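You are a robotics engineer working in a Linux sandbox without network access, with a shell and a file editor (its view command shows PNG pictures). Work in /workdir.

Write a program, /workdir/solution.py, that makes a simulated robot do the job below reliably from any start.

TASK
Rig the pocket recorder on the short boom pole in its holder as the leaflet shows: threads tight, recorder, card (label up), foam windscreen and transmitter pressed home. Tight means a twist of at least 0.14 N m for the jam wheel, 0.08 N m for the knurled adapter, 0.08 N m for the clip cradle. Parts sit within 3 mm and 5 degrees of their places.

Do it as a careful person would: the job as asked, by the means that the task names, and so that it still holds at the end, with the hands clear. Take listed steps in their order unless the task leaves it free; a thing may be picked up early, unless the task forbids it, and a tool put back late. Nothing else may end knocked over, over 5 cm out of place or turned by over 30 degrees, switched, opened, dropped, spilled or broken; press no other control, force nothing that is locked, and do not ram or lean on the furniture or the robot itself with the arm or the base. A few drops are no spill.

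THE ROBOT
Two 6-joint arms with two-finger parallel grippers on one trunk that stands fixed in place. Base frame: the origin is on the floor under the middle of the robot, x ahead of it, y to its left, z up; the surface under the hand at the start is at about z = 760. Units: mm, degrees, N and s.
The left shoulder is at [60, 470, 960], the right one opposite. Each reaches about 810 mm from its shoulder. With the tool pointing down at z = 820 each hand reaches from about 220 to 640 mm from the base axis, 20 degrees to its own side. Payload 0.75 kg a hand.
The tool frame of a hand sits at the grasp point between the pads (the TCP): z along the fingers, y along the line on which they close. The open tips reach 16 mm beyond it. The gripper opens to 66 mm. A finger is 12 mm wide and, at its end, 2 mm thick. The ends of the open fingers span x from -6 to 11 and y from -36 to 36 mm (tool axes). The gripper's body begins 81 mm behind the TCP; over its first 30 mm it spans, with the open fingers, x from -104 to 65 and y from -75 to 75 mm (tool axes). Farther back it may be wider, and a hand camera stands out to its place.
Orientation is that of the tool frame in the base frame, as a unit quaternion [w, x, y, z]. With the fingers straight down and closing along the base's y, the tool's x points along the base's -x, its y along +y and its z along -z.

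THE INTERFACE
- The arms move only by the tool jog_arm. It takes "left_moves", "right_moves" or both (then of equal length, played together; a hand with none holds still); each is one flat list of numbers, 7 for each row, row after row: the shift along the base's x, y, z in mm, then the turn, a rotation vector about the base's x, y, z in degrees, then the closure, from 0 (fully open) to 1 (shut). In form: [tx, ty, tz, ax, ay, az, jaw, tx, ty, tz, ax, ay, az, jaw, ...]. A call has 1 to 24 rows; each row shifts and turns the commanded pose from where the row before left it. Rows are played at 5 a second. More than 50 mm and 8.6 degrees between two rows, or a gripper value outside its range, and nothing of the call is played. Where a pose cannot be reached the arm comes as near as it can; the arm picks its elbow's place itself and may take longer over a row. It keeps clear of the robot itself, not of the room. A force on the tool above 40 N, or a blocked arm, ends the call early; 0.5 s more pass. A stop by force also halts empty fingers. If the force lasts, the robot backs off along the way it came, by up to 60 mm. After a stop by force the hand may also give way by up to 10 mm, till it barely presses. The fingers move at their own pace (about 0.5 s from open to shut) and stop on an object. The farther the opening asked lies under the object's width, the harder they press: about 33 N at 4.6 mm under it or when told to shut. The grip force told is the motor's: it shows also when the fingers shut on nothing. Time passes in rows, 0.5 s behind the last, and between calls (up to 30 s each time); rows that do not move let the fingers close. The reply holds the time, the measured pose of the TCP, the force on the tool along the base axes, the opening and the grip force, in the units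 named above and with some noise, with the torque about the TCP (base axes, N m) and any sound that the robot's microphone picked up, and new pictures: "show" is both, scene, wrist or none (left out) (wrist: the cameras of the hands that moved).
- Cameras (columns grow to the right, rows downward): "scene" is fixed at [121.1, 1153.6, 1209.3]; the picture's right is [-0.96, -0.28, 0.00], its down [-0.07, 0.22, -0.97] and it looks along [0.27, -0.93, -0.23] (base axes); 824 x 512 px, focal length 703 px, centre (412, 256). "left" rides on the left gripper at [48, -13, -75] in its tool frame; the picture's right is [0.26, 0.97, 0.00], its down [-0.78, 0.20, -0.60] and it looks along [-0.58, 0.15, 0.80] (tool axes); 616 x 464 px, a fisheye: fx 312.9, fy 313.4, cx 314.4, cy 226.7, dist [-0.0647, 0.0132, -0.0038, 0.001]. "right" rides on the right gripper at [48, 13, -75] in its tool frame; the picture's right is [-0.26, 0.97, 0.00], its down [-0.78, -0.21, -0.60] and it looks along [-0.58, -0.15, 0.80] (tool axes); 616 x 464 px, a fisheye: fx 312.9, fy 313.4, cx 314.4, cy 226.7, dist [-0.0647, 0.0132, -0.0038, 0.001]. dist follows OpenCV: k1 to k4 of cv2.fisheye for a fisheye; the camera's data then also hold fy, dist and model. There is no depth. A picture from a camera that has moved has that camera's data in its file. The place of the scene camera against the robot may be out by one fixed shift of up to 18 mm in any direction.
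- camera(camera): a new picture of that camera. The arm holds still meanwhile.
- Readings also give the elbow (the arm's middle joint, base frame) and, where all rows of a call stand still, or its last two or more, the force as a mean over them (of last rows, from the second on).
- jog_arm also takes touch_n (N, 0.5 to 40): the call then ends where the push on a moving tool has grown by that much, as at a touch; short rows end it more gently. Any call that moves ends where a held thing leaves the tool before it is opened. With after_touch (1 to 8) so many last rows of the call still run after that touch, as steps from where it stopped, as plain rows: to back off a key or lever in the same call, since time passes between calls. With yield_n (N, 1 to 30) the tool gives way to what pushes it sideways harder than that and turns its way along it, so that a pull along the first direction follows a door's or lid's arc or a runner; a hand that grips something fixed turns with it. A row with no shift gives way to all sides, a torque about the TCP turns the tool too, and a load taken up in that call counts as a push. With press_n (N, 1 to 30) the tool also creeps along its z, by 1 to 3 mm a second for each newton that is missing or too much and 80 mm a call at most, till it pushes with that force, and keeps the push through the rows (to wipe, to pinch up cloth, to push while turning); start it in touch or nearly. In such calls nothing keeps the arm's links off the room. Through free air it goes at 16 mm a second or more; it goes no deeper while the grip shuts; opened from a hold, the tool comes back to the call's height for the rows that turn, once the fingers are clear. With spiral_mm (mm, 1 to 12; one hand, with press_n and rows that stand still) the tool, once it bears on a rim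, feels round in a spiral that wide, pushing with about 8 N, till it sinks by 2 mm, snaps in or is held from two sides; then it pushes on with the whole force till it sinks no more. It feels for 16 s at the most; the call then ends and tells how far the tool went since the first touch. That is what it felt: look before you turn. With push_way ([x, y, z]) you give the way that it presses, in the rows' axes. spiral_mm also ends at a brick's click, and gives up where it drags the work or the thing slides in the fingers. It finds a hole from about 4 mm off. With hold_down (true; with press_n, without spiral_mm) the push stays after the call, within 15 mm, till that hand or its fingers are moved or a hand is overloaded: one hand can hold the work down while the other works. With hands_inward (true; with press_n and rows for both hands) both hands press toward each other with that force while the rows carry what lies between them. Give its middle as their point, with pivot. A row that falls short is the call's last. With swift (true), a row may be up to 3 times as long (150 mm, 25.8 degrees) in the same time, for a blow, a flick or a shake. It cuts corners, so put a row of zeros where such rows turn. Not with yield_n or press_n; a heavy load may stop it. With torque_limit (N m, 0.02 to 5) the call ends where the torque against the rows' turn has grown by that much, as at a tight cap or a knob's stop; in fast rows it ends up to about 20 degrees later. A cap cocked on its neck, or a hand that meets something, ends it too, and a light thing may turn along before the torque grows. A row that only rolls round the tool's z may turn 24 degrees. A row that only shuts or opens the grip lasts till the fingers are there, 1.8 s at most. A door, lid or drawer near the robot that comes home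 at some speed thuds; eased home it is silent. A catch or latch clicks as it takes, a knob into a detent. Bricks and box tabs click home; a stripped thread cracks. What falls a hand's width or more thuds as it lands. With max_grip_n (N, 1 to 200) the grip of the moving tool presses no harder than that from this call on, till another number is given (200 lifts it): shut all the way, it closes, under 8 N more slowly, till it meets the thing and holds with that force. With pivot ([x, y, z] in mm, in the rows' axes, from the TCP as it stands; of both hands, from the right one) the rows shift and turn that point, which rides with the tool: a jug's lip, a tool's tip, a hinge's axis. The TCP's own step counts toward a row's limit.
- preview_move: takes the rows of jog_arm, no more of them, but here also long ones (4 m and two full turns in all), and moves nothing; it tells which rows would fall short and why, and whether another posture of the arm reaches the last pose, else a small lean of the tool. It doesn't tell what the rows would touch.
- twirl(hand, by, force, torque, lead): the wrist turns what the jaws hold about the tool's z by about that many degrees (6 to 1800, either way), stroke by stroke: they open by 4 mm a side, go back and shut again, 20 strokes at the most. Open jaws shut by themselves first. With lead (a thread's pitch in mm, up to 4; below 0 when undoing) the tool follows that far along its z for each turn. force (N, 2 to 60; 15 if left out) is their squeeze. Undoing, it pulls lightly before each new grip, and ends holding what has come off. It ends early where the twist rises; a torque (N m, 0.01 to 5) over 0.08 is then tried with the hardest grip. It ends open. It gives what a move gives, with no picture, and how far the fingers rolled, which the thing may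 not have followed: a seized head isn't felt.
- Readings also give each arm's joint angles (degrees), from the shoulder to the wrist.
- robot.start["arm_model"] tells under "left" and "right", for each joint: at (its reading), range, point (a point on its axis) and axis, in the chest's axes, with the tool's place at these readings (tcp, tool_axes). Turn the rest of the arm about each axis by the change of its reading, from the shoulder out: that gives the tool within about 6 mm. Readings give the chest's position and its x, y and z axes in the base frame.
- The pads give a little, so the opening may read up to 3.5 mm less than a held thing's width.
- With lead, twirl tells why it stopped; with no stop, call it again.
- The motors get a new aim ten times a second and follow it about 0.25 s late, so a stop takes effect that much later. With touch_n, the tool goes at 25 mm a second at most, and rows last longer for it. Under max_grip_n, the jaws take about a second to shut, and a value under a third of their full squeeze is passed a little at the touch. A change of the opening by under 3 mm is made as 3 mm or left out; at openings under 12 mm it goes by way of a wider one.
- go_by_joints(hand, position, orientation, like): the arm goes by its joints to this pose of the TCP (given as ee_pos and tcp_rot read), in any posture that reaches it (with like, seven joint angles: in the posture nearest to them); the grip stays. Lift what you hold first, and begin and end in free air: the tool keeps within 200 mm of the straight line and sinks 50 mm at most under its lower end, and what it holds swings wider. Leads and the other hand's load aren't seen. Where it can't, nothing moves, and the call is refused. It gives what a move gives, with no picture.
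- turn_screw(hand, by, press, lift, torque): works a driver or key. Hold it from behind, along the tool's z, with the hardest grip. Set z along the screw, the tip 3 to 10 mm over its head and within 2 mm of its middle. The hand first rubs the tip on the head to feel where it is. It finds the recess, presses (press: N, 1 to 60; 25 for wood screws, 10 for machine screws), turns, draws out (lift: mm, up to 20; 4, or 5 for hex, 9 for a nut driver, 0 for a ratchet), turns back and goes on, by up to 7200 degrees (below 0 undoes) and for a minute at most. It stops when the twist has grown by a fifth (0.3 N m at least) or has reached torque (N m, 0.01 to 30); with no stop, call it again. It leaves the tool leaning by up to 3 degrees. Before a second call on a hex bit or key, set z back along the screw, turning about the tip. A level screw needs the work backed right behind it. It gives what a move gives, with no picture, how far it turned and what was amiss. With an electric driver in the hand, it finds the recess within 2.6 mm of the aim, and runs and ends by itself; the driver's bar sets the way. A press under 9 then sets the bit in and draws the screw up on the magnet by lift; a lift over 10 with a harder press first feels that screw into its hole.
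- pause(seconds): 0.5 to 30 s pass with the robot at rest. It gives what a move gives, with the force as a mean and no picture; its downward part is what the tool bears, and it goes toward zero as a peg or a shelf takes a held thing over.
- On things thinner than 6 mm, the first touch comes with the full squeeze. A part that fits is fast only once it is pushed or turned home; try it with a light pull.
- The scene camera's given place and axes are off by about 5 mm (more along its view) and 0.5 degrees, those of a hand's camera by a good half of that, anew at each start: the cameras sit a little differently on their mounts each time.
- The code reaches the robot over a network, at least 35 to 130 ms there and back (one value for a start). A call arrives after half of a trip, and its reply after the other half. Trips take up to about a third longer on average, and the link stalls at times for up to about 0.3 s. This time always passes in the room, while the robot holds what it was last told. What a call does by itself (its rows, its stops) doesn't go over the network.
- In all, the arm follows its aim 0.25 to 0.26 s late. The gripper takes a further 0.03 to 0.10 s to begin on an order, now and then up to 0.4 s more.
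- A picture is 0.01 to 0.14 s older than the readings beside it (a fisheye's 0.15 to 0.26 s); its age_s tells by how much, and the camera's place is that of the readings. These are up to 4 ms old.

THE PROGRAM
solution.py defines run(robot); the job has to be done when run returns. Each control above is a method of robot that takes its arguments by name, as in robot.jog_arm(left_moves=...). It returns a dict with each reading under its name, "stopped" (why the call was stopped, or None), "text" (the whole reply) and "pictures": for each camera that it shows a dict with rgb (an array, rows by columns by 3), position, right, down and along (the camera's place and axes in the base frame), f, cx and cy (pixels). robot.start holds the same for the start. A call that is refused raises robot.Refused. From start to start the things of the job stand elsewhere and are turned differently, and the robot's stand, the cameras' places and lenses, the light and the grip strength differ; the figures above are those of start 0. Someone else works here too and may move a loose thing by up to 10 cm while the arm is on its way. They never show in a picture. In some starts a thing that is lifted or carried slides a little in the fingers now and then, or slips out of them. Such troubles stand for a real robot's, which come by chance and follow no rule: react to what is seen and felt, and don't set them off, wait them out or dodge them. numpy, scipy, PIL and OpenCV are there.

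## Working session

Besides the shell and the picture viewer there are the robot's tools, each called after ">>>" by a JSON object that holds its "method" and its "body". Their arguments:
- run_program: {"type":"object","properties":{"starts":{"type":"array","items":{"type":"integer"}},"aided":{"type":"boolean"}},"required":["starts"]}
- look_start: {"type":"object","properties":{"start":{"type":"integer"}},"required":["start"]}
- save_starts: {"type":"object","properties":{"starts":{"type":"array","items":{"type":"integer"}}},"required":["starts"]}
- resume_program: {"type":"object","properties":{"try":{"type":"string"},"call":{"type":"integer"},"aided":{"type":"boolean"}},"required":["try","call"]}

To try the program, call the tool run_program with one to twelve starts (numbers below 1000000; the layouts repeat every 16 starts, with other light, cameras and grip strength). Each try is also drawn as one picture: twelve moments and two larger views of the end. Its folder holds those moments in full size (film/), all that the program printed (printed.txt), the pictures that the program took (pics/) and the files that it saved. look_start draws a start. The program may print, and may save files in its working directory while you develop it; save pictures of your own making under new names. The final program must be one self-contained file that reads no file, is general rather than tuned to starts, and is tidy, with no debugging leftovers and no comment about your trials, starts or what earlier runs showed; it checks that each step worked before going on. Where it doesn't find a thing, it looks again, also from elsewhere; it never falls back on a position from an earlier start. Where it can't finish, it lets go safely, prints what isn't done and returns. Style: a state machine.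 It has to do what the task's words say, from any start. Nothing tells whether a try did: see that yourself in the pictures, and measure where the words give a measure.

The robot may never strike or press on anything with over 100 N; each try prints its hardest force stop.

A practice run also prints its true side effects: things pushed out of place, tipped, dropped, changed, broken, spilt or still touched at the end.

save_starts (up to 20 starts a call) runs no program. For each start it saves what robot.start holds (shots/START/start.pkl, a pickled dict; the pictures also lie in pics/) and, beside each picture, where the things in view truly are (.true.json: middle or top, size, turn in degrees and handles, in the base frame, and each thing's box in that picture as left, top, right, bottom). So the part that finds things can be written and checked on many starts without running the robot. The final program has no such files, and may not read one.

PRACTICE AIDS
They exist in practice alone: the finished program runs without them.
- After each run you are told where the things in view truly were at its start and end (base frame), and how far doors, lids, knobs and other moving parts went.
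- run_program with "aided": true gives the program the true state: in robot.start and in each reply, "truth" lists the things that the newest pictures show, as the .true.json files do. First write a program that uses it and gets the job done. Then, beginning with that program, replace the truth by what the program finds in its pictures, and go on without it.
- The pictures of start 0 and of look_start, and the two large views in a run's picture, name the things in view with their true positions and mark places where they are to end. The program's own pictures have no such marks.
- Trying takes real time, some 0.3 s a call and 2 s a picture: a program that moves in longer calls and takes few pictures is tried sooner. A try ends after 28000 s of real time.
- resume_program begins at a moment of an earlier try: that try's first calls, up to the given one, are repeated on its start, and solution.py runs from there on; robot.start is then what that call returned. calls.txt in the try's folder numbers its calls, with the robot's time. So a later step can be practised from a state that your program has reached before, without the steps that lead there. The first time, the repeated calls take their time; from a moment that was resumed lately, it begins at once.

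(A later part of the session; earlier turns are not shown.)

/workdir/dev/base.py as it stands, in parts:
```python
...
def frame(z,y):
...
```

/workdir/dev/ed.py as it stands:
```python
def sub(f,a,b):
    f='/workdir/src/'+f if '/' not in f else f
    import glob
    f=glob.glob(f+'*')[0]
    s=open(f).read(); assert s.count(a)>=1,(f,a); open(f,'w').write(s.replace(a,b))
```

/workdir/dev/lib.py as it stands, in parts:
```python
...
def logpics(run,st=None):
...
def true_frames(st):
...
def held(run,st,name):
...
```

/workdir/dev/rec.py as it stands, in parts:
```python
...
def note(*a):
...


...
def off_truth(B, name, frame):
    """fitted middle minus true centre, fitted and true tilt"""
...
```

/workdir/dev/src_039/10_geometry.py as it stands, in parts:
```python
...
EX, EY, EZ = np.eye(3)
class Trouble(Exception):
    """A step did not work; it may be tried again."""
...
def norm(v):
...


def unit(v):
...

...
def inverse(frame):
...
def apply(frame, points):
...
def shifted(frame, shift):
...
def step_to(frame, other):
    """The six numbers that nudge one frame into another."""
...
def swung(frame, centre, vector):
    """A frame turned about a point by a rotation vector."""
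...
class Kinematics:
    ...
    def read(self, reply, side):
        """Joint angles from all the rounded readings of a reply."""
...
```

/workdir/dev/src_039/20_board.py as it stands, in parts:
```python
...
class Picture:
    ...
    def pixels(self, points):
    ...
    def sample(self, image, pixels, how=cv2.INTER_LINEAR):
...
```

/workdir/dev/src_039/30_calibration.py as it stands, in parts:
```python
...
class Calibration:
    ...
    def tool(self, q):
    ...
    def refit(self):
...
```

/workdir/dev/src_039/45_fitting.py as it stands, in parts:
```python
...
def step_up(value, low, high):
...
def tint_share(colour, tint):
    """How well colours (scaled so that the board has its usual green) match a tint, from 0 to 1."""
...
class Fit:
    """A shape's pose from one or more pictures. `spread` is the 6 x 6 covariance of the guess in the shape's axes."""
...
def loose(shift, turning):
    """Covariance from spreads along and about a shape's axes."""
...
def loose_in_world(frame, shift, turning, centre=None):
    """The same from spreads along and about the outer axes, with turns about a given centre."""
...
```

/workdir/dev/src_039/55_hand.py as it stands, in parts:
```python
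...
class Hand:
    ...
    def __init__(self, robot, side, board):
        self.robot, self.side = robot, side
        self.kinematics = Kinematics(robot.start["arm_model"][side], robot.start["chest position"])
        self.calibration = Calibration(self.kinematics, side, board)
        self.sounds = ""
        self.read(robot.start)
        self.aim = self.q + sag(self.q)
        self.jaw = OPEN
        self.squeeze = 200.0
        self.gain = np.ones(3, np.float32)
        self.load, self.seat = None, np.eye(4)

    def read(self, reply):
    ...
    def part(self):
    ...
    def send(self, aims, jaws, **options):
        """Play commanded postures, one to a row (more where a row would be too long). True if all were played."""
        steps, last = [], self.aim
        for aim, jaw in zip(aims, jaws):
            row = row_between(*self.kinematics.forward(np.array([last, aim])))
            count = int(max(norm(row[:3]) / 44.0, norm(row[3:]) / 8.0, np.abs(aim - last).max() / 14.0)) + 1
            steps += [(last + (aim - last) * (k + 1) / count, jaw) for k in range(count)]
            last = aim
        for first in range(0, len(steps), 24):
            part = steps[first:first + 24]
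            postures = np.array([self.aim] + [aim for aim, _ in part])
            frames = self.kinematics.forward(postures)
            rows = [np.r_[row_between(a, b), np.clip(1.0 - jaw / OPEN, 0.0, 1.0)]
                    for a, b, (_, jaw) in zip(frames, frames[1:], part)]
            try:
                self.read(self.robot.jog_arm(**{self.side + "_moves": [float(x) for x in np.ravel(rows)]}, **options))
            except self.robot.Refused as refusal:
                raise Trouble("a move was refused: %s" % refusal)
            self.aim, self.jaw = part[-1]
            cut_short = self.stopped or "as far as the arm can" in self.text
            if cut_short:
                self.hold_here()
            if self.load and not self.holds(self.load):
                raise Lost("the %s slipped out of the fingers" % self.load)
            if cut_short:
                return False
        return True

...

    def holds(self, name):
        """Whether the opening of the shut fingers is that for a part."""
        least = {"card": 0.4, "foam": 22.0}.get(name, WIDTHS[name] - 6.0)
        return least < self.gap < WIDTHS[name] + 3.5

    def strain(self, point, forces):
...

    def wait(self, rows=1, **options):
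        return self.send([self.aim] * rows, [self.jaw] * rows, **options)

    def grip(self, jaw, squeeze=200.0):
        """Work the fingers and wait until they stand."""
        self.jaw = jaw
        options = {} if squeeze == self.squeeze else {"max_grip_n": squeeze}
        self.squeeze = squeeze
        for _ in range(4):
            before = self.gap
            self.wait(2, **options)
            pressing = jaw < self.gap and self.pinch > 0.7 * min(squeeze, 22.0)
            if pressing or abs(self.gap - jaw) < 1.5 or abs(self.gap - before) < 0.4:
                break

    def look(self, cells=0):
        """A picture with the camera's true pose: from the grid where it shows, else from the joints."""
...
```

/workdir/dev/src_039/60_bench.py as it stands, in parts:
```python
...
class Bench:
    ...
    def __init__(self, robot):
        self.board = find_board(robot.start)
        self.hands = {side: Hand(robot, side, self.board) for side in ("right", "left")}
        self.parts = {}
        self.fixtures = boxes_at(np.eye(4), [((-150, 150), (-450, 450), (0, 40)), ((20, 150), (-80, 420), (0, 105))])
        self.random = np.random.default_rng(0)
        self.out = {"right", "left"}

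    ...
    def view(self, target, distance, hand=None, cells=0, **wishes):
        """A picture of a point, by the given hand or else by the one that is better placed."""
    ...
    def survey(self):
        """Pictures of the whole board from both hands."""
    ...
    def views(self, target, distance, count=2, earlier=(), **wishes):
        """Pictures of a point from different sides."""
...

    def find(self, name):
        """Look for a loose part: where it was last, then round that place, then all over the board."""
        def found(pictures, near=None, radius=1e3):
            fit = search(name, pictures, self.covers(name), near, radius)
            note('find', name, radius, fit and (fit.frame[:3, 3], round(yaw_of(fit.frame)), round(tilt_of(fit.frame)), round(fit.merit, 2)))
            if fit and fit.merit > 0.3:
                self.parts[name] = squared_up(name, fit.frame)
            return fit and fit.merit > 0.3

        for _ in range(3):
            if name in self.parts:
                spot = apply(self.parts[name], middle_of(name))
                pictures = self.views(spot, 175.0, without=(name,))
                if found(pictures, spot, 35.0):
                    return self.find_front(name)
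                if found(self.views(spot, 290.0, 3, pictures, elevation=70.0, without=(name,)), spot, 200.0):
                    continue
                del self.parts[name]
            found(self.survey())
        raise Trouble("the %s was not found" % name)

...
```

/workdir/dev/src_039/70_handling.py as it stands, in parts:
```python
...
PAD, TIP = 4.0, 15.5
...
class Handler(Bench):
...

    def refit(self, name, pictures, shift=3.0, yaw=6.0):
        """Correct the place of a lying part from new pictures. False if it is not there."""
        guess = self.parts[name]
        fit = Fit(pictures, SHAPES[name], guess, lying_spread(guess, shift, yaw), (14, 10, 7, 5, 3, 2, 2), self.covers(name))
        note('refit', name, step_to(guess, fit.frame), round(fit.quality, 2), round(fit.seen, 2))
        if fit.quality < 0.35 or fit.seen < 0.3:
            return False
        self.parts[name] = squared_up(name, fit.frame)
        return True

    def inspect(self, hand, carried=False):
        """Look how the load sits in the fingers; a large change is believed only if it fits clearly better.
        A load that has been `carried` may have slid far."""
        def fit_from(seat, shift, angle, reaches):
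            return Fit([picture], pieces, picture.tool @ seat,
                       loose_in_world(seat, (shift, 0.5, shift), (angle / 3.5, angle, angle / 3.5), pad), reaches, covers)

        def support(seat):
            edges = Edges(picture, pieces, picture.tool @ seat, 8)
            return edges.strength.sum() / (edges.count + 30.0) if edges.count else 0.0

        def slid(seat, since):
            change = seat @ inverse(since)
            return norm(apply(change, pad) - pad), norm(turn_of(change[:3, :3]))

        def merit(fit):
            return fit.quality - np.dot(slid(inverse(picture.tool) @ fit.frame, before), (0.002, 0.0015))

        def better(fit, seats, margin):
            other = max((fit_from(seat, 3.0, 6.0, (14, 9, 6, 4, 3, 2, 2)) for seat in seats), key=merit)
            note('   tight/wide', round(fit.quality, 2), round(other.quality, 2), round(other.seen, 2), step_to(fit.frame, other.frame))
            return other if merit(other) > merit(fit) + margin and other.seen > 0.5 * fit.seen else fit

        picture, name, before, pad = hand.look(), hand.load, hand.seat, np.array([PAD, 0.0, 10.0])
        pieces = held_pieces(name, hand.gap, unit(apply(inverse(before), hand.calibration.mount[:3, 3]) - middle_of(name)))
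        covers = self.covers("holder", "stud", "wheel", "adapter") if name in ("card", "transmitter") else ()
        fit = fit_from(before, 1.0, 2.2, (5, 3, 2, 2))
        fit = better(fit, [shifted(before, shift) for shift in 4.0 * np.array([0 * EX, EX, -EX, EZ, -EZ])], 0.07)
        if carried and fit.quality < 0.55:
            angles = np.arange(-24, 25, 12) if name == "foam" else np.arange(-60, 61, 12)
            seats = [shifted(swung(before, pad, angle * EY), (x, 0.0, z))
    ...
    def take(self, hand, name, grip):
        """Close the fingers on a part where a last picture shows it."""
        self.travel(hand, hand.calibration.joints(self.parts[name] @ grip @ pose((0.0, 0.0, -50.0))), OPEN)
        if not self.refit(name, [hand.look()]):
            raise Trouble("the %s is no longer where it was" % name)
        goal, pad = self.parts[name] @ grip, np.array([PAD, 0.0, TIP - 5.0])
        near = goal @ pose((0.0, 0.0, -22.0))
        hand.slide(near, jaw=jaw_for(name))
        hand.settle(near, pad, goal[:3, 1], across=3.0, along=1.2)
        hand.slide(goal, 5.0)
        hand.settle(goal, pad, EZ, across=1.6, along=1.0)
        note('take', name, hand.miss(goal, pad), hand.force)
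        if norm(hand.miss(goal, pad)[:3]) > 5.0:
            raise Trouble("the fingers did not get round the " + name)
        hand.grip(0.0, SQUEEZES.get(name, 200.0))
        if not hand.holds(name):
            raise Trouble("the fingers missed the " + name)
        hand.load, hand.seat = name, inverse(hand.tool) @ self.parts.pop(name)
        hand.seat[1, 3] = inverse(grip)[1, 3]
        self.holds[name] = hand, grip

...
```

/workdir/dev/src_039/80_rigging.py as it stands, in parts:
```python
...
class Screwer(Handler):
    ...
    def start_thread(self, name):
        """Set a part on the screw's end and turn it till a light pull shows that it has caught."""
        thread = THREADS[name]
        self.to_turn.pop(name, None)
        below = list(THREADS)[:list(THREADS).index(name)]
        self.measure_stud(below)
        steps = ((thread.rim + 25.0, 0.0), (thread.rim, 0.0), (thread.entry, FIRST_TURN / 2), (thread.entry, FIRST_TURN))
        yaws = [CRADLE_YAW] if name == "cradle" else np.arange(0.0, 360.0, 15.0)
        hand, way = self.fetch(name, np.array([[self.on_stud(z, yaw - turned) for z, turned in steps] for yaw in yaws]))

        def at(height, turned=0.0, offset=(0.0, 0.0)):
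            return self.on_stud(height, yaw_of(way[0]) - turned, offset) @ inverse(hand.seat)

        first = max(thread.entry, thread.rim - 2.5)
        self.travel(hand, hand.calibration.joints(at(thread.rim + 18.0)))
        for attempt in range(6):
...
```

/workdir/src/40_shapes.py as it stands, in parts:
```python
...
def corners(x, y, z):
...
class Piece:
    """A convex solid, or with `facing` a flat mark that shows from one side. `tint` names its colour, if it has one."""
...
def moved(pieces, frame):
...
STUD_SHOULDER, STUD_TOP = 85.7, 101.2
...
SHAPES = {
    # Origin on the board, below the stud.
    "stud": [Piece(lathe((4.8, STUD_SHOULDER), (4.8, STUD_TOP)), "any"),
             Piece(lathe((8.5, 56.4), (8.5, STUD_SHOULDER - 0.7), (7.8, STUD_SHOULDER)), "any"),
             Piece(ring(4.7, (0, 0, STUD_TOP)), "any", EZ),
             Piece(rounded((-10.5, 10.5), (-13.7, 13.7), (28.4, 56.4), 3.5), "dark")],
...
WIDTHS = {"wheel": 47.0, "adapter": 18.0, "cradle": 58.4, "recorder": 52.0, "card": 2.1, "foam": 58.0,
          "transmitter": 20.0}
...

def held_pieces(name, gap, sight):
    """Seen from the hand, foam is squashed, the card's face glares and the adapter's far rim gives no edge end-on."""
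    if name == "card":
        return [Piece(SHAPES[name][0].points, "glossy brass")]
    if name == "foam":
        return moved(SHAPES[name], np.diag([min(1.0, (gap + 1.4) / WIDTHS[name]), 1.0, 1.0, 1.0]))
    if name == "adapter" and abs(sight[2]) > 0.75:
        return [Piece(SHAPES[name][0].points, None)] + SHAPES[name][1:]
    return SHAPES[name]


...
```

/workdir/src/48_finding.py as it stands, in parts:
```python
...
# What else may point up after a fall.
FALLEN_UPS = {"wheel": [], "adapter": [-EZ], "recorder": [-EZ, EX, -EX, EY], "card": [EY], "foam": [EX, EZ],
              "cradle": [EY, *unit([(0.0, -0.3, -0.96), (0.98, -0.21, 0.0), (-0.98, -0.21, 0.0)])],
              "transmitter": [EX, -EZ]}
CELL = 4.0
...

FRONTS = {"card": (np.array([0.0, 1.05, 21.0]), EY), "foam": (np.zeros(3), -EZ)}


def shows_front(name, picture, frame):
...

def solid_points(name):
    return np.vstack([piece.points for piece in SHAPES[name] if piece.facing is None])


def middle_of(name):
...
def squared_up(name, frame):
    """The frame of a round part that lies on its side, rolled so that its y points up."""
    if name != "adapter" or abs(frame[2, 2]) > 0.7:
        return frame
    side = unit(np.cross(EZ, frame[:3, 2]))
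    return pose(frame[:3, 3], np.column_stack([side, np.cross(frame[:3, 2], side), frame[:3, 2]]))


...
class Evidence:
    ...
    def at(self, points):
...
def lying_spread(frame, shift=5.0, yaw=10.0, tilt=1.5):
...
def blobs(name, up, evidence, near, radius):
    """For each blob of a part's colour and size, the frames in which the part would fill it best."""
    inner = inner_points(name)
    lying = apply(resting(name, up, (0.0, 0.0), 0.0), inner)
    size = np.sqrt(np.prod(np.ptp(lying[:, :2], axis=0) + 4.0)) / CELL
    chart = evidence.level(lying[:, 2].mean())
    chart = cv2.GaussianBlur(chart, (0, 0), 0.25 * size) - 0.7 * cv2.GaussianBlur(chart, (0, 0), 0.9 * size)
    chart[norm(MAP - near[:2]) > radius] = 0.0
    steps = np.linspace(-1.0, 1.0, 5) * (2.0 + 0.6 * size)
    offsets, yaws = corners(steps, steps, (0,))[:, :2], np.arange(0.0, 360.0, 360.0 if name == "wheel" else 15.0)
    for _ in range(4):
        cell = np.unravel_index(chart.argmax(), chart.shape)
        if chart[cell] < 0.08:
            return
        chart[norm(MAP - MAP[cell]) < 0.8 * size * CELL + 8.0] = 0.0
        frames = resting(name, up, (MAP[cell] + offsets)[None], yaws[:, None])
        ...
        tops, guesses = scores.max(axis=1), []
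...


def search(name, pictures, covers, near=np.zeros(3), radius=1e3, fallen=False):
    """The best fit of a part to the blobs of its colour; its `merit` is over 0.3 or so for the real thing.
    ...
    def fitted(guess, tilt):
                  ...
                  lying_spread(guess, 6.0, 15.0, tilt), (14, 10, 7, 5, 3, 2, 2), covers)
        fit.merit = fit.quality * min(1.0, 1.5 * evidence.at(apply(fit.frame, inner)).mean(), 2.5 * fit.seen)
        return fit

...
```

View /workdir/pics/a.png

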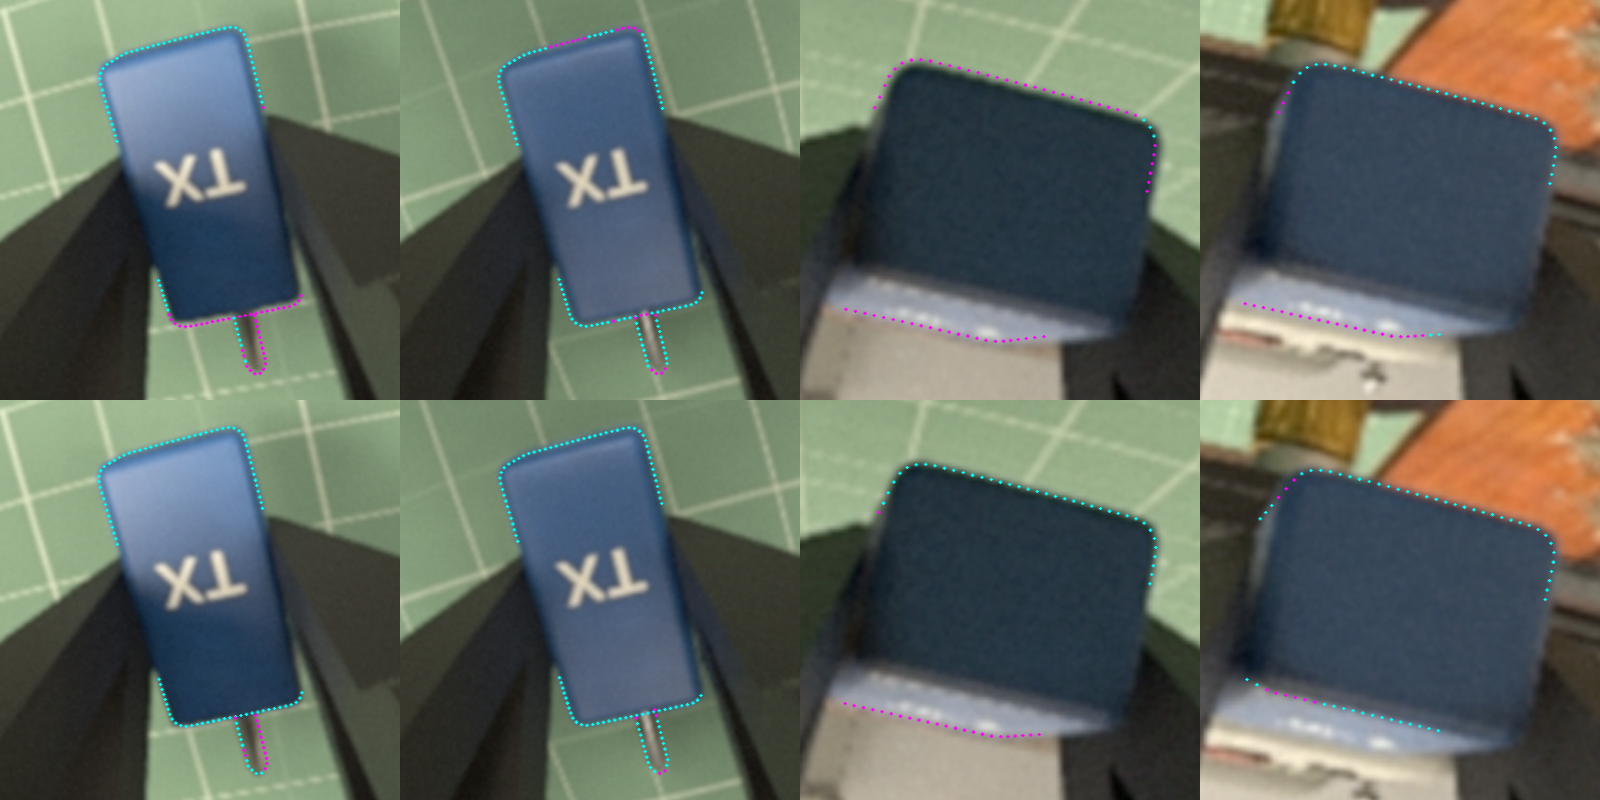

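```bash
cd /workdir/dev; cat > e.py <<'E'
from ed import sub
sub('45','''    if tint == "glossy brass":
        return np.maximum(tint_share(colour, "brass"), step_up(np.minimum(red, green), 5.2, 5.4))
''','''    if tint in ("yellow", "glaring yellow"):
        glare = step_up(np.minimum(red, green), 5.2, 5.4)
        return np.maximum(tint_share(colour, "brass"), glare * (0.5 if tint == "yellow" else 1.0))
    if tint == "glaring blue":
        return step_up(blue - red, 0.05, 0.2) * step_up(blue - green, -0.02, 0.08)
''')
sub('40','for y in (-1.05, 1.05)], "brass")]','for y in (-1.05, 1.05)], "yellow")]')
sub('40','''    if name == "card":
        return [Piece(SHAPES[name][0].points, "glossy brass")]''','''    if name in ("card", "transmitter"):
        return [Piece(SHAPES[name][0].points, "glaring " + SHAPES[name][0].tint)] + SHAPES[name][1:]''')
E
python e.py; cat > t2.py <<'E'
from lib import *
H=held(39,0,'transmitter'); seat0=[s for i,P,s in H if i==122][0]; pad=np.array([PAD,0,10.])
def ff(P,pieces,seat,shift,angle,reaches): return Fit([P],pieces,P.tool@seat,loose_in_world(seat,(shift,.5,shift),(angle/3.5,angle,angle/3.5),pad),reaches)
for i,P,_ in H[2:16]:
    out=[]
    for pieces in (SHAPES['transmitter'],held_pieces('transmitter',18,EZ)):
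        f=ff(P,pieces,seat0,1.0,2.2,(5,3,2,2)); w=max((ff(P,pieces,shifted(seat0,s),3,6,(14,9,6,4,3,2,2)) for s in 4.0*np.array([0*EX,EX,-EX,EZ,-EZ])),key=lambda f:f.quality)
        out+=['%.2f %s | %.2f %s'%(f.quality,step_to(P.tool@seat0,f.frame)[1:4].round(1),w.quality,step_to(P.tool@seat0,w.frame)[1:4].round(1))]
    print(i,*out,sep='   ||  ')
E
python t2.py; cat > t3.py <<'E'
from lib import *
def plug_contrast(P,frame):
    eye=apply(inverse(frame),P.frame[:3,3]); side=unit(np.cross(eye,EZ))
    pts=corners((0,),(0,),np.arange(3,11))+np.array([-4,-.7,0,.7,4])[:,None,None]*side
    lv=np.sqrt(P.sample(P.soft,P.pixels(apply(frame,pts))))
    return np.median(np.minimum(norm(lv[1:4]-lv[0]),norm(lv[1:4]-lv[4])).max(axis=0))
for d in sorted(glob.glob('/workdir/runs/03[5-9]_start*')):
    run,st=int(os.path.basename(d)[:3]),int(d.split('start')[-1])
    try: L=logpics(run,st)
    except Exception: continue
    idx=[i for i,P in enumerate(L) if P.e['load']=='transmitter']
    if not idx: continue
    i=idx[0]; Ps=L[i-3:i]; F=true_frames(st)['transmitter']
    f=Fit(Ps[:2],SHAPES['transmitter'],F,lying_spread(F),(14,10,7,5,3,2,2)); G=swung(f.frame,apply(f.frame,34*EZ),180*EZ)
    print(run,st,round(f.quality,2),[ '%.1f/%.1f'%(plug_contrast(P,f.frame),plug_contrast(P,G)) for P in Ps],[round(float(unit(apply(inverse(f.frame),P.frame[:3,3])-34*EZ)[2]),1) for P in Ps])
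E
python t3.py
```

```text
122   ||  0.64 [-0.   0.1 -0. ] | 0.67 [-2.1 -0.2 -2.4]   ||  0.93 [-0.2  0.1 -0.3] | 0.94 [-0.2  0.2 -0.3]
123   ||  0.62 [-0.1 -0.  -0.2] | 0.78 [-6.5 -2.6 -6.4]   ||  0.83 [-0.4  0.1 -0.5] | 0.86 [-0.5  1.5 -1. ]
124   ||  0.49 [0.1 0.2 0.3] | 0.72 [-6.4 -1.5 -6.4]   ||  0.80 [-0.   0.6  0.1] | 0.85 [-0.2  3.3 -1. ]
125   ||  0.52 [0.1 0.2 0.5] | 0.78 [-4.8 -1.4 -4.5]   ||  0.74 [0.2 0.2 0.6] | 0.79 [-0.2  2.  -0.4]
126   ||  0.61 [ 0.2 -0.2  0.7] | 0.84 [-1.3 -0.9 -0.9]   ||  0.84 [ 0.2 -0.2  0.7] | 0.84 [ 0.3 -0.4  0.8]
127   ||  0.51 [0.1 0.2 0.4] | 0.74 [-4.8 -2.5 -4.2]   ||  0.74 [0.1 0.5 0.4] | 0.80 [-0.2  2.  -0.5]
128   ||  0.60 [0.1 0.4 0.4] | 0.80 [-6.4 -0.6 -6.6]   ||  0.84 [0.2 0.4 0.5] | 0.84 [0.2 0.3 0.6]
129   ||  0.57 [0.  0.6 0.2] | 0.74 [-4.8 -2.9 -4.1]   ||  0.83 [0.1 0.7 0.3] | 0.85 [-0.1  1.4 -0.2]
130   ||  0.59 [0.  0.6 0.2] | 0.75 [-1.8 -0.2 -1.5]   ||  0.83 [0.1 0.8 0.3] | 0.84 [0.1 1.2 0.2]
131   ||  0.53 [0.1 0.2 0.4] | 0.55 [-1.8 -2.3 -0.9]   ||  0.80 [0.1 0.9 0.2] | 0.82 [-0.1  2.1 -0.4]
132   ||  0.53 [-1.8 -0.1 -2. ] | 0.69 [-3.7 -2.7 -3.3]   ||  0.72 [0.7 0.5 0.7] | 0.81 [ 0.6  3.1 -0.4]
133   ||  0.56 [ 0.4 -0.   1. ] | 0.75 [-4.8 -0.9 -4.6]   ||  0.81 [ 0.6 -0.   1.2] | 0.83 [ 0.6 -0.1  1.2]
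134   ||  0.64 [-1.8  0.3 -1.7] | 0.71 [-4.8 -3.2 -4.1]   ||  0.82 [0.2 0.4 0.5] | 0.84 [-0.1  3.3 -0.8]
135   ||  0.60 [0.2 0.5 0.4] | 0.78 [-7.2 -0.7 -7.4]   ||  0.83 [0.2 0.6 0.4] | 0.85 [-0.1  3.5 -0.8]
36 0 0.85 ['1.6/0.2', '6.5/0.4', '2.1/0.4'] [0.3, -0.3, 0.4]
36 13 0.78 ['4.2/0.4', '2.5/0.2', '7.1/0.2'] [-0.3, 0.5, -0.5]
36 3 0.68 ['2.8/0.2', '4.9/0.2', '5.7/0.3'] [0.5, -0.2, -0.2]
36 8 0.78 ['5.4/0.3', '2.1/0.2', '2.5/0.3'] [-0.2, 0.5, 0.1]
37 1 0.73 ['5.7/0.3', '1.2/0.2', '6.6/0.3'] [-0.2, 0.1, -0.2]
37 2 0.79 ['2.1/0.2', '1.5/0.2', '2.6/0.4'] [0.1, 0.1, 0.4]
37 4 0.76 ['3.3/0.2', '9.4/0.2', '7.0/0.2'] [0.4, -0.5, -0.2]
37 5 0.11 ['0.3/0.1', '0.7/0.2', '0.4/0.2'] [0.4, 0.2, -0.3]
38 4 0.82 ['1.5/0.2', '7.7/0.6', '7.1/0.3'] [0.1, -0.4, -0.2]
38 6 0.83 ['6.1/0.4', '5.9/0.2', '6.1/0.3'] [-0.2, -0.2, -0.2]
38 7 0.86 ['3.4/0.3', '1.3/0.2', '1.3/0.4'] [-0.1, 0.0, 0.2]
39 0 0.79 ['1.3/0.2', '1.3/0.1', '0.8/0.3'] [0.1, 0.4, 0.1]
39 10 0.77 ['4.5/0.2', '2.2/0.1', '6.1/0.3'] [-0.2, 0.3, -0.3]
39 14 0.86 ['5.6/0.3', '3.3/0.1', '2.1/0.2'] [-0.3, 0.4, 0.4]
39 9 0.73 ['2.6/0.2', '1.4/0.2', '1.4/0.5'] [0.3, 0.1, 0.3]
```

```bash
cd /workdir/dev; cat > e.py <<'E'
from ed import sub
# shapes
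sub('40','''def held_pieces(name, gap, sight):
    """Seen from the hand, foam is squashed, the card's face glares and the adapter's far rim gives no edge end-on."""''',
'''def held_pieces(name, squash, sight):
    """Seen from the hand, foam is squashed, flat faces glare and the adapter's far rim gives no edge end-on."""''')
sub('40','''        return moved(SHAPES[name], np.diag([min(1.0, (gap + 1.4) / WIDTHS[name]), 1.0, 1.0, 1.0]))''',
'''        return moved(SHAPES[name], np.diag(np.r_[1.0 - squash, 1.0]))''')
# finding
sub('48','''FALLEN_UPS = {"wheel": [], "adapter": [-EZ], "recorder": [-EZ, EX, -EX, EY], "card": [EY], "foam": [EX, EZ],
              "cradle": [EY, *unit([(0.0, -0.3, -0.96), (0.98, -0.21, 0.0), (-0.98, -0.21, 0.0)])],
              "transmitter": [EX, -EZ]}''','''FALLEN_UPS = {"wheel": [EY], "adapter": [], "recorder": [EY, -EZ, EX, -EX], "card": [EY], "foam": [EZ, EX],
              "cradle": [EY, *unit([(0.0, -0.3, -0.96), (0.98, -0.21, 0.0), (-0.98, -0.21, 0.0)])],
              "transmitter": [-EZ, EX]}''')
s=open('/workdir/src/48_finding.py').read()
a=s.index('\n\nFRONTS = '); b=s.index('def solid_points')
s=s[:a]+'''FRONTS = {"card": ((0.0, 1.05, 21.0), EY), "foam": ((0.0, 0.0, 0.0), -EZ), "transmitter": ((0.0, 8.1, 37.0), EY)}


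def shows_front(name, picture, frame):
    """Whether white print, or the foam's mouth that is darker than its lip, shows on the expected side."""
    def colours(*spans):
        return picture.sample(picture.soft, picture.pixels(apply(frame, FRONTS[name][0] + corners(*spans))))

    if name == "foam":
        mouth, lip = (np.median(colours(np.arange(-14, 15, 2), rows, (0,))) for rows in (np.arange(-2, 10), (-14, -15, -16)))
        note('front', mouth, lip)
        return mouth < 0.8 * lip
    red, green, blue = colours(np.arange(-7, 8), (0,), np.arange(-7, 7)).T + 4.0
    white = blue > 0.55 * green if name == "card" else red / blue > np.median(red / blue) + 0.15
    note('front', white.mean())
    return white.mean() > (0.1 if name == "card" else 0.06)


def plug_contrast(picture, frame):
    """How much the place of the transmitter's plug differs from what lies to both sides of it."""
    side = unit(np.cross(apply(inverse(frame), picture.frame[:3, 3]), EZ))
    lines = corners((0,), (0,), np.arange(3, 11)) + np.array([-4.0, -0.7, 0.0, 0.7, 4.0])[:, None, None] * side
    level = np.sqrt(picture.sample(picture.soft, picture.pixels(apply(frame, lines))))
    return np.median(np.minimum(norm(level[1:4] - level[0]), norm(level[1:4] - level[4])).max(axis=0))


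def flipped(name, frame, axis):
    """A part's frame after half a turn of its body about one of its own axes."""
    return swung(frame, apply(frame, SHAPES[name][0].points.min(axis=0) + np.ptp(SHAPES[name][0].points, axis=0) / 2),
                 180.0 * frame[:3, :3] @ axis)


def right_way_round(name, pictures, frame, covers):
    """The ends of the transmitter are told apart by the plug, those of a lying card by its clipped corner."""
    if name == "transmitter":
        frames = [frame, flipped(name, frame, EY if abs(frame[2, 1]) > 0.7 else EX)]
        note('plug', [[round(float(plug_contrast(picture, other)), 1) for picture in pictures] for other in frames])
        return max(frames, key=lambda other: sum(min(plug_contrast(picture, other), 2.0) for picture in pictures))
    if name == "card" and frame[2, 2] < 0.9:
        fits = [Fit(pictures, held_pieces(name, 0.0, EY), flipped(name, frame, axis), loose(0.5, 1.0), (3, 2, 2), covers)
                for axis in (0 * EX, EX, EY, EZ)]
        note('corner', [round(fit.quality, 2) for fit in fits])
        return max(fits, key=lambda fit: fit.quality).frame
    return frame


'''+s[b:]
open('/workdir/src/48_finding.py','w').write(s)
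sub('48','''    if name != "adapter" or abs(frame[2, 2]) > 0.7:''','''    if name not in ("wheel", "adapter") or abs(frame[2, 2]) > 0.7:''')
sub('48','''np.arange(0.0, 360.0, 360.0 if name == "wheel" else 15.0)''','''np.arange(0.0, 360.0, 15.0)''')
sub('48','''        fit.merit = fit.quality * min(1.0, 1.5 * evidence.at(apply(fit.frame, inner)).mean(), 2.5 * fit.seen)
''','''        filled = evidence.at(apply(fit.frame, inner)).mean()
        fit.merit = fit.quality * min(1.0, 1.5 * filled, 2.5 * fit.seen) - 0.06 * (tilt > 1.5)
''')
# hand
sub('55','''        self.squeeze = 200.0
        self.gain = np.ones(3, np.float32)
        self.load, self.seat = None, np.eye(4)
''','''        self.squeeze = self.told_squeeze = 200.0
        self.gain = np.ones(3, np.float32)
        self.load, self.width = None, 0.0
        self.seat = self.meant_seat = self.taken_from = np.eye(4)
''')
sub('55','''        steps, last = [], self.aim
''','''        steps, last = [], self.aim
        if self.squeeze != self.told_squeeze:
            options["max_grip_n"] = self.told_squeeze = self.squeeze
''')
sub('55','if self.load and not self.holds(self.load):','if self.load and not self.holds(self.load, self.width):')
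sub('55','''    def holds(self, name):
        """Whether the opening of the shut fingers is that for a part."""
        least = {"card": 0.4, "foam": 22.0}.get(name, WIDTHS[name] - 6.0)
        return least < self.gap < WIDTHS[name] + 3.5
''','''    def holds(self, name, width):
        """Whether the opening of the shut fingers is that for a part of this width."""
        return (0.38 * width if name == "foam" else max(0.4, width - 6.0)) < self.gap < width + 3.5
''')
sub('55','''        self.jaw = jaw
        options = {} if squeeze == self.squeeze else {"max_grip_n": squeeze}
        self.squeeze = squeeze
        for _ in range(4):
            before = self.gap
            self.wait(2, **options)
''','''        self.jaw = jaw
        if jaw < self.gap:
            self.squeeze = squeeze
        for _ in range(4):
            before = self.gap
            self.wait(2)
''')
sub('55','''abs(self.gap - before) < 0.4:
                break
''','''abs(self.gap - before) < 0.4:
                break
        self.squeeze = squeeze
''')
sub('55','''    def wait(self, rows=1, **options):
        return self.send([self.aim] * rows, [self.jaw] * rows, **options)''','''    def wait(self, rows=1):
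        return self.send([self.aim] * rows, [self.jaw] * rows)''')
sub('80','not hand.holds(name):','not hand.holds(name, WIDTHS[name]):')
# bench
sub('60','''        self.parts = {}
        self.fixtures = boxes''','''        self.parts, self.upset = {}, set()
        self.fixtures = boxes''')
s=open('/workdir/src/60_bench.py').read()
a=s.index('    def find(self, name)')
s=s[:a]+'''    def refit(self, name, pictures, shift=3.0, yaw=6.0):
        """Correct the place of a part from new pictures. False if it is not there."""
        guess = self.parts[name]
        fit = Fit(pictures, SHAPES[name], guess, lying_spread(guess, shift, yaw), (14, 10, 7, 5, 3, 2, 2), self.covers(name))
        note('refit', name, step_to(guess, fit.frame), round(fit.quality, 2), round(fit.seen, 2), off_truth(self, name, fit.frame))
        if fit.quality < 0.35 or fit.seen < 0.25:
            return False
        self.parts[name] = squared_up(name, fit.frame)
        return True

    def find(self, name):
        """Look for a loose part: where it was last, then round that place, then all over the board."""
        def found(pictures, near=np.zeros(3), radius=1e3):
            fallen = name in self.upset
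            covers = self.covers(name, "holder" if fallen and name != "cradle" else name)
            fit = search(name, pictures, covers, near, radius, fallen)
            note('find', name, radius, fit and (fit.frame[:3, 3], fit.frame[2, :3], round(fit.merit, 2), off_truth(self, name, fit.frame)))
            if fit and fit.merit > 0.3:
                self.parts[name] = squared_up(name, fit.frame)
            return fit and fit.merit > 0.3

        for _ in range(4):
            if name in self.parts:
                spot = apply(self.parts[name], middle_of(name))
                pictures = self.views(spot, 175.0, 2 + (name in self.upset), without=(name,))
                if spot[2] > STUD_SHOULDER and self.refit(name, pictures):
                    return
                if found(pictures, spot, 35.0):
                    self.parts[name] = right_way_round(name, pictures, self.parts[name], self.covers(name))
                    return self.find_front(name)
                if found(self.views(spot * (1, 1, 0), 290.0, 3, pictures, elevation=70.0, without=(name,)), spot, 200.0):
                    continue
                del self.parts[name]
            self.upset.add(name)
            found(self.survey())
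        raise Trouble("the %s was not found" % name)

    def find_front(self, name):
        """The outlines do not tell where the foam's mouth and the labels are: look for them, on the upper side first."""
        if name not in FRONTS or (name == "card" and self.parts[name][2, 2] < 0.9) or (
                name == "transmitter" and name not in self.upset):
            return
        (spot, facing), eyes = FRONTS[name], []
        for _ in range(4):
            sides = [self.parts[name], flipped(name, self.parts[name], np.cross(facing, EX))]
            frame, self.parts[name] = sides[::-1] if sides[0][2, :3] @ facing < -0.7 else sides
            picture = self.view(apply(frame, spot), 150.0, toward=-frame[:3, :3] @ facing - 0.8 * EZ, without=(name,),
                                unlike=eyes)
            eyes = eyes[-1:] + [picture.frame[:3, 3]]
            fit = Fit([picture], SHAPES[name][:1], frame, lying_spread(frame, 1.5, 3.0), covers=self.covers(name))
            if shows_front(name, picture, fit.frame):
                self.parts[name] = frame
                return
        if self.parts[name][2, :3] @ facing > -0.7:
            raise Trouble("the front of the %s was not seen" % name)
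'''
open('/workdir/src/60_bench.py','w').write(s)
E
python e.py; grep -n "options" /workdir/src/*.py | grep -v 60_
```

```text
/workdir/src/55_hand.py:71:    def send(self, aims, jaws, **options):
/workdir/src/55_hand.py:75:            options["max_grip_n"] = self.told_squeeze = self.squeeze
/workdir/src/55_hand.py:88:                self.read(self.robot.jog_arm(**{self.side + "_moves": [float(x) for x in np.ravel(rows)]}, **options))
/workdir/src/55_hand.py:125:    def follow(self, path, jaw=None, free=True, rest=0, strain=0.0, **options):
/workdir/src/55_hand.py:137:        done = self.send(aims, [jaw] * len(aims), **options)
/workdir/src/55_hand.py:152:    def slide(self, goal, step=10.0, **options):
/workdir/src/55_hand.py:156:        return self.follow(path, **options)
```

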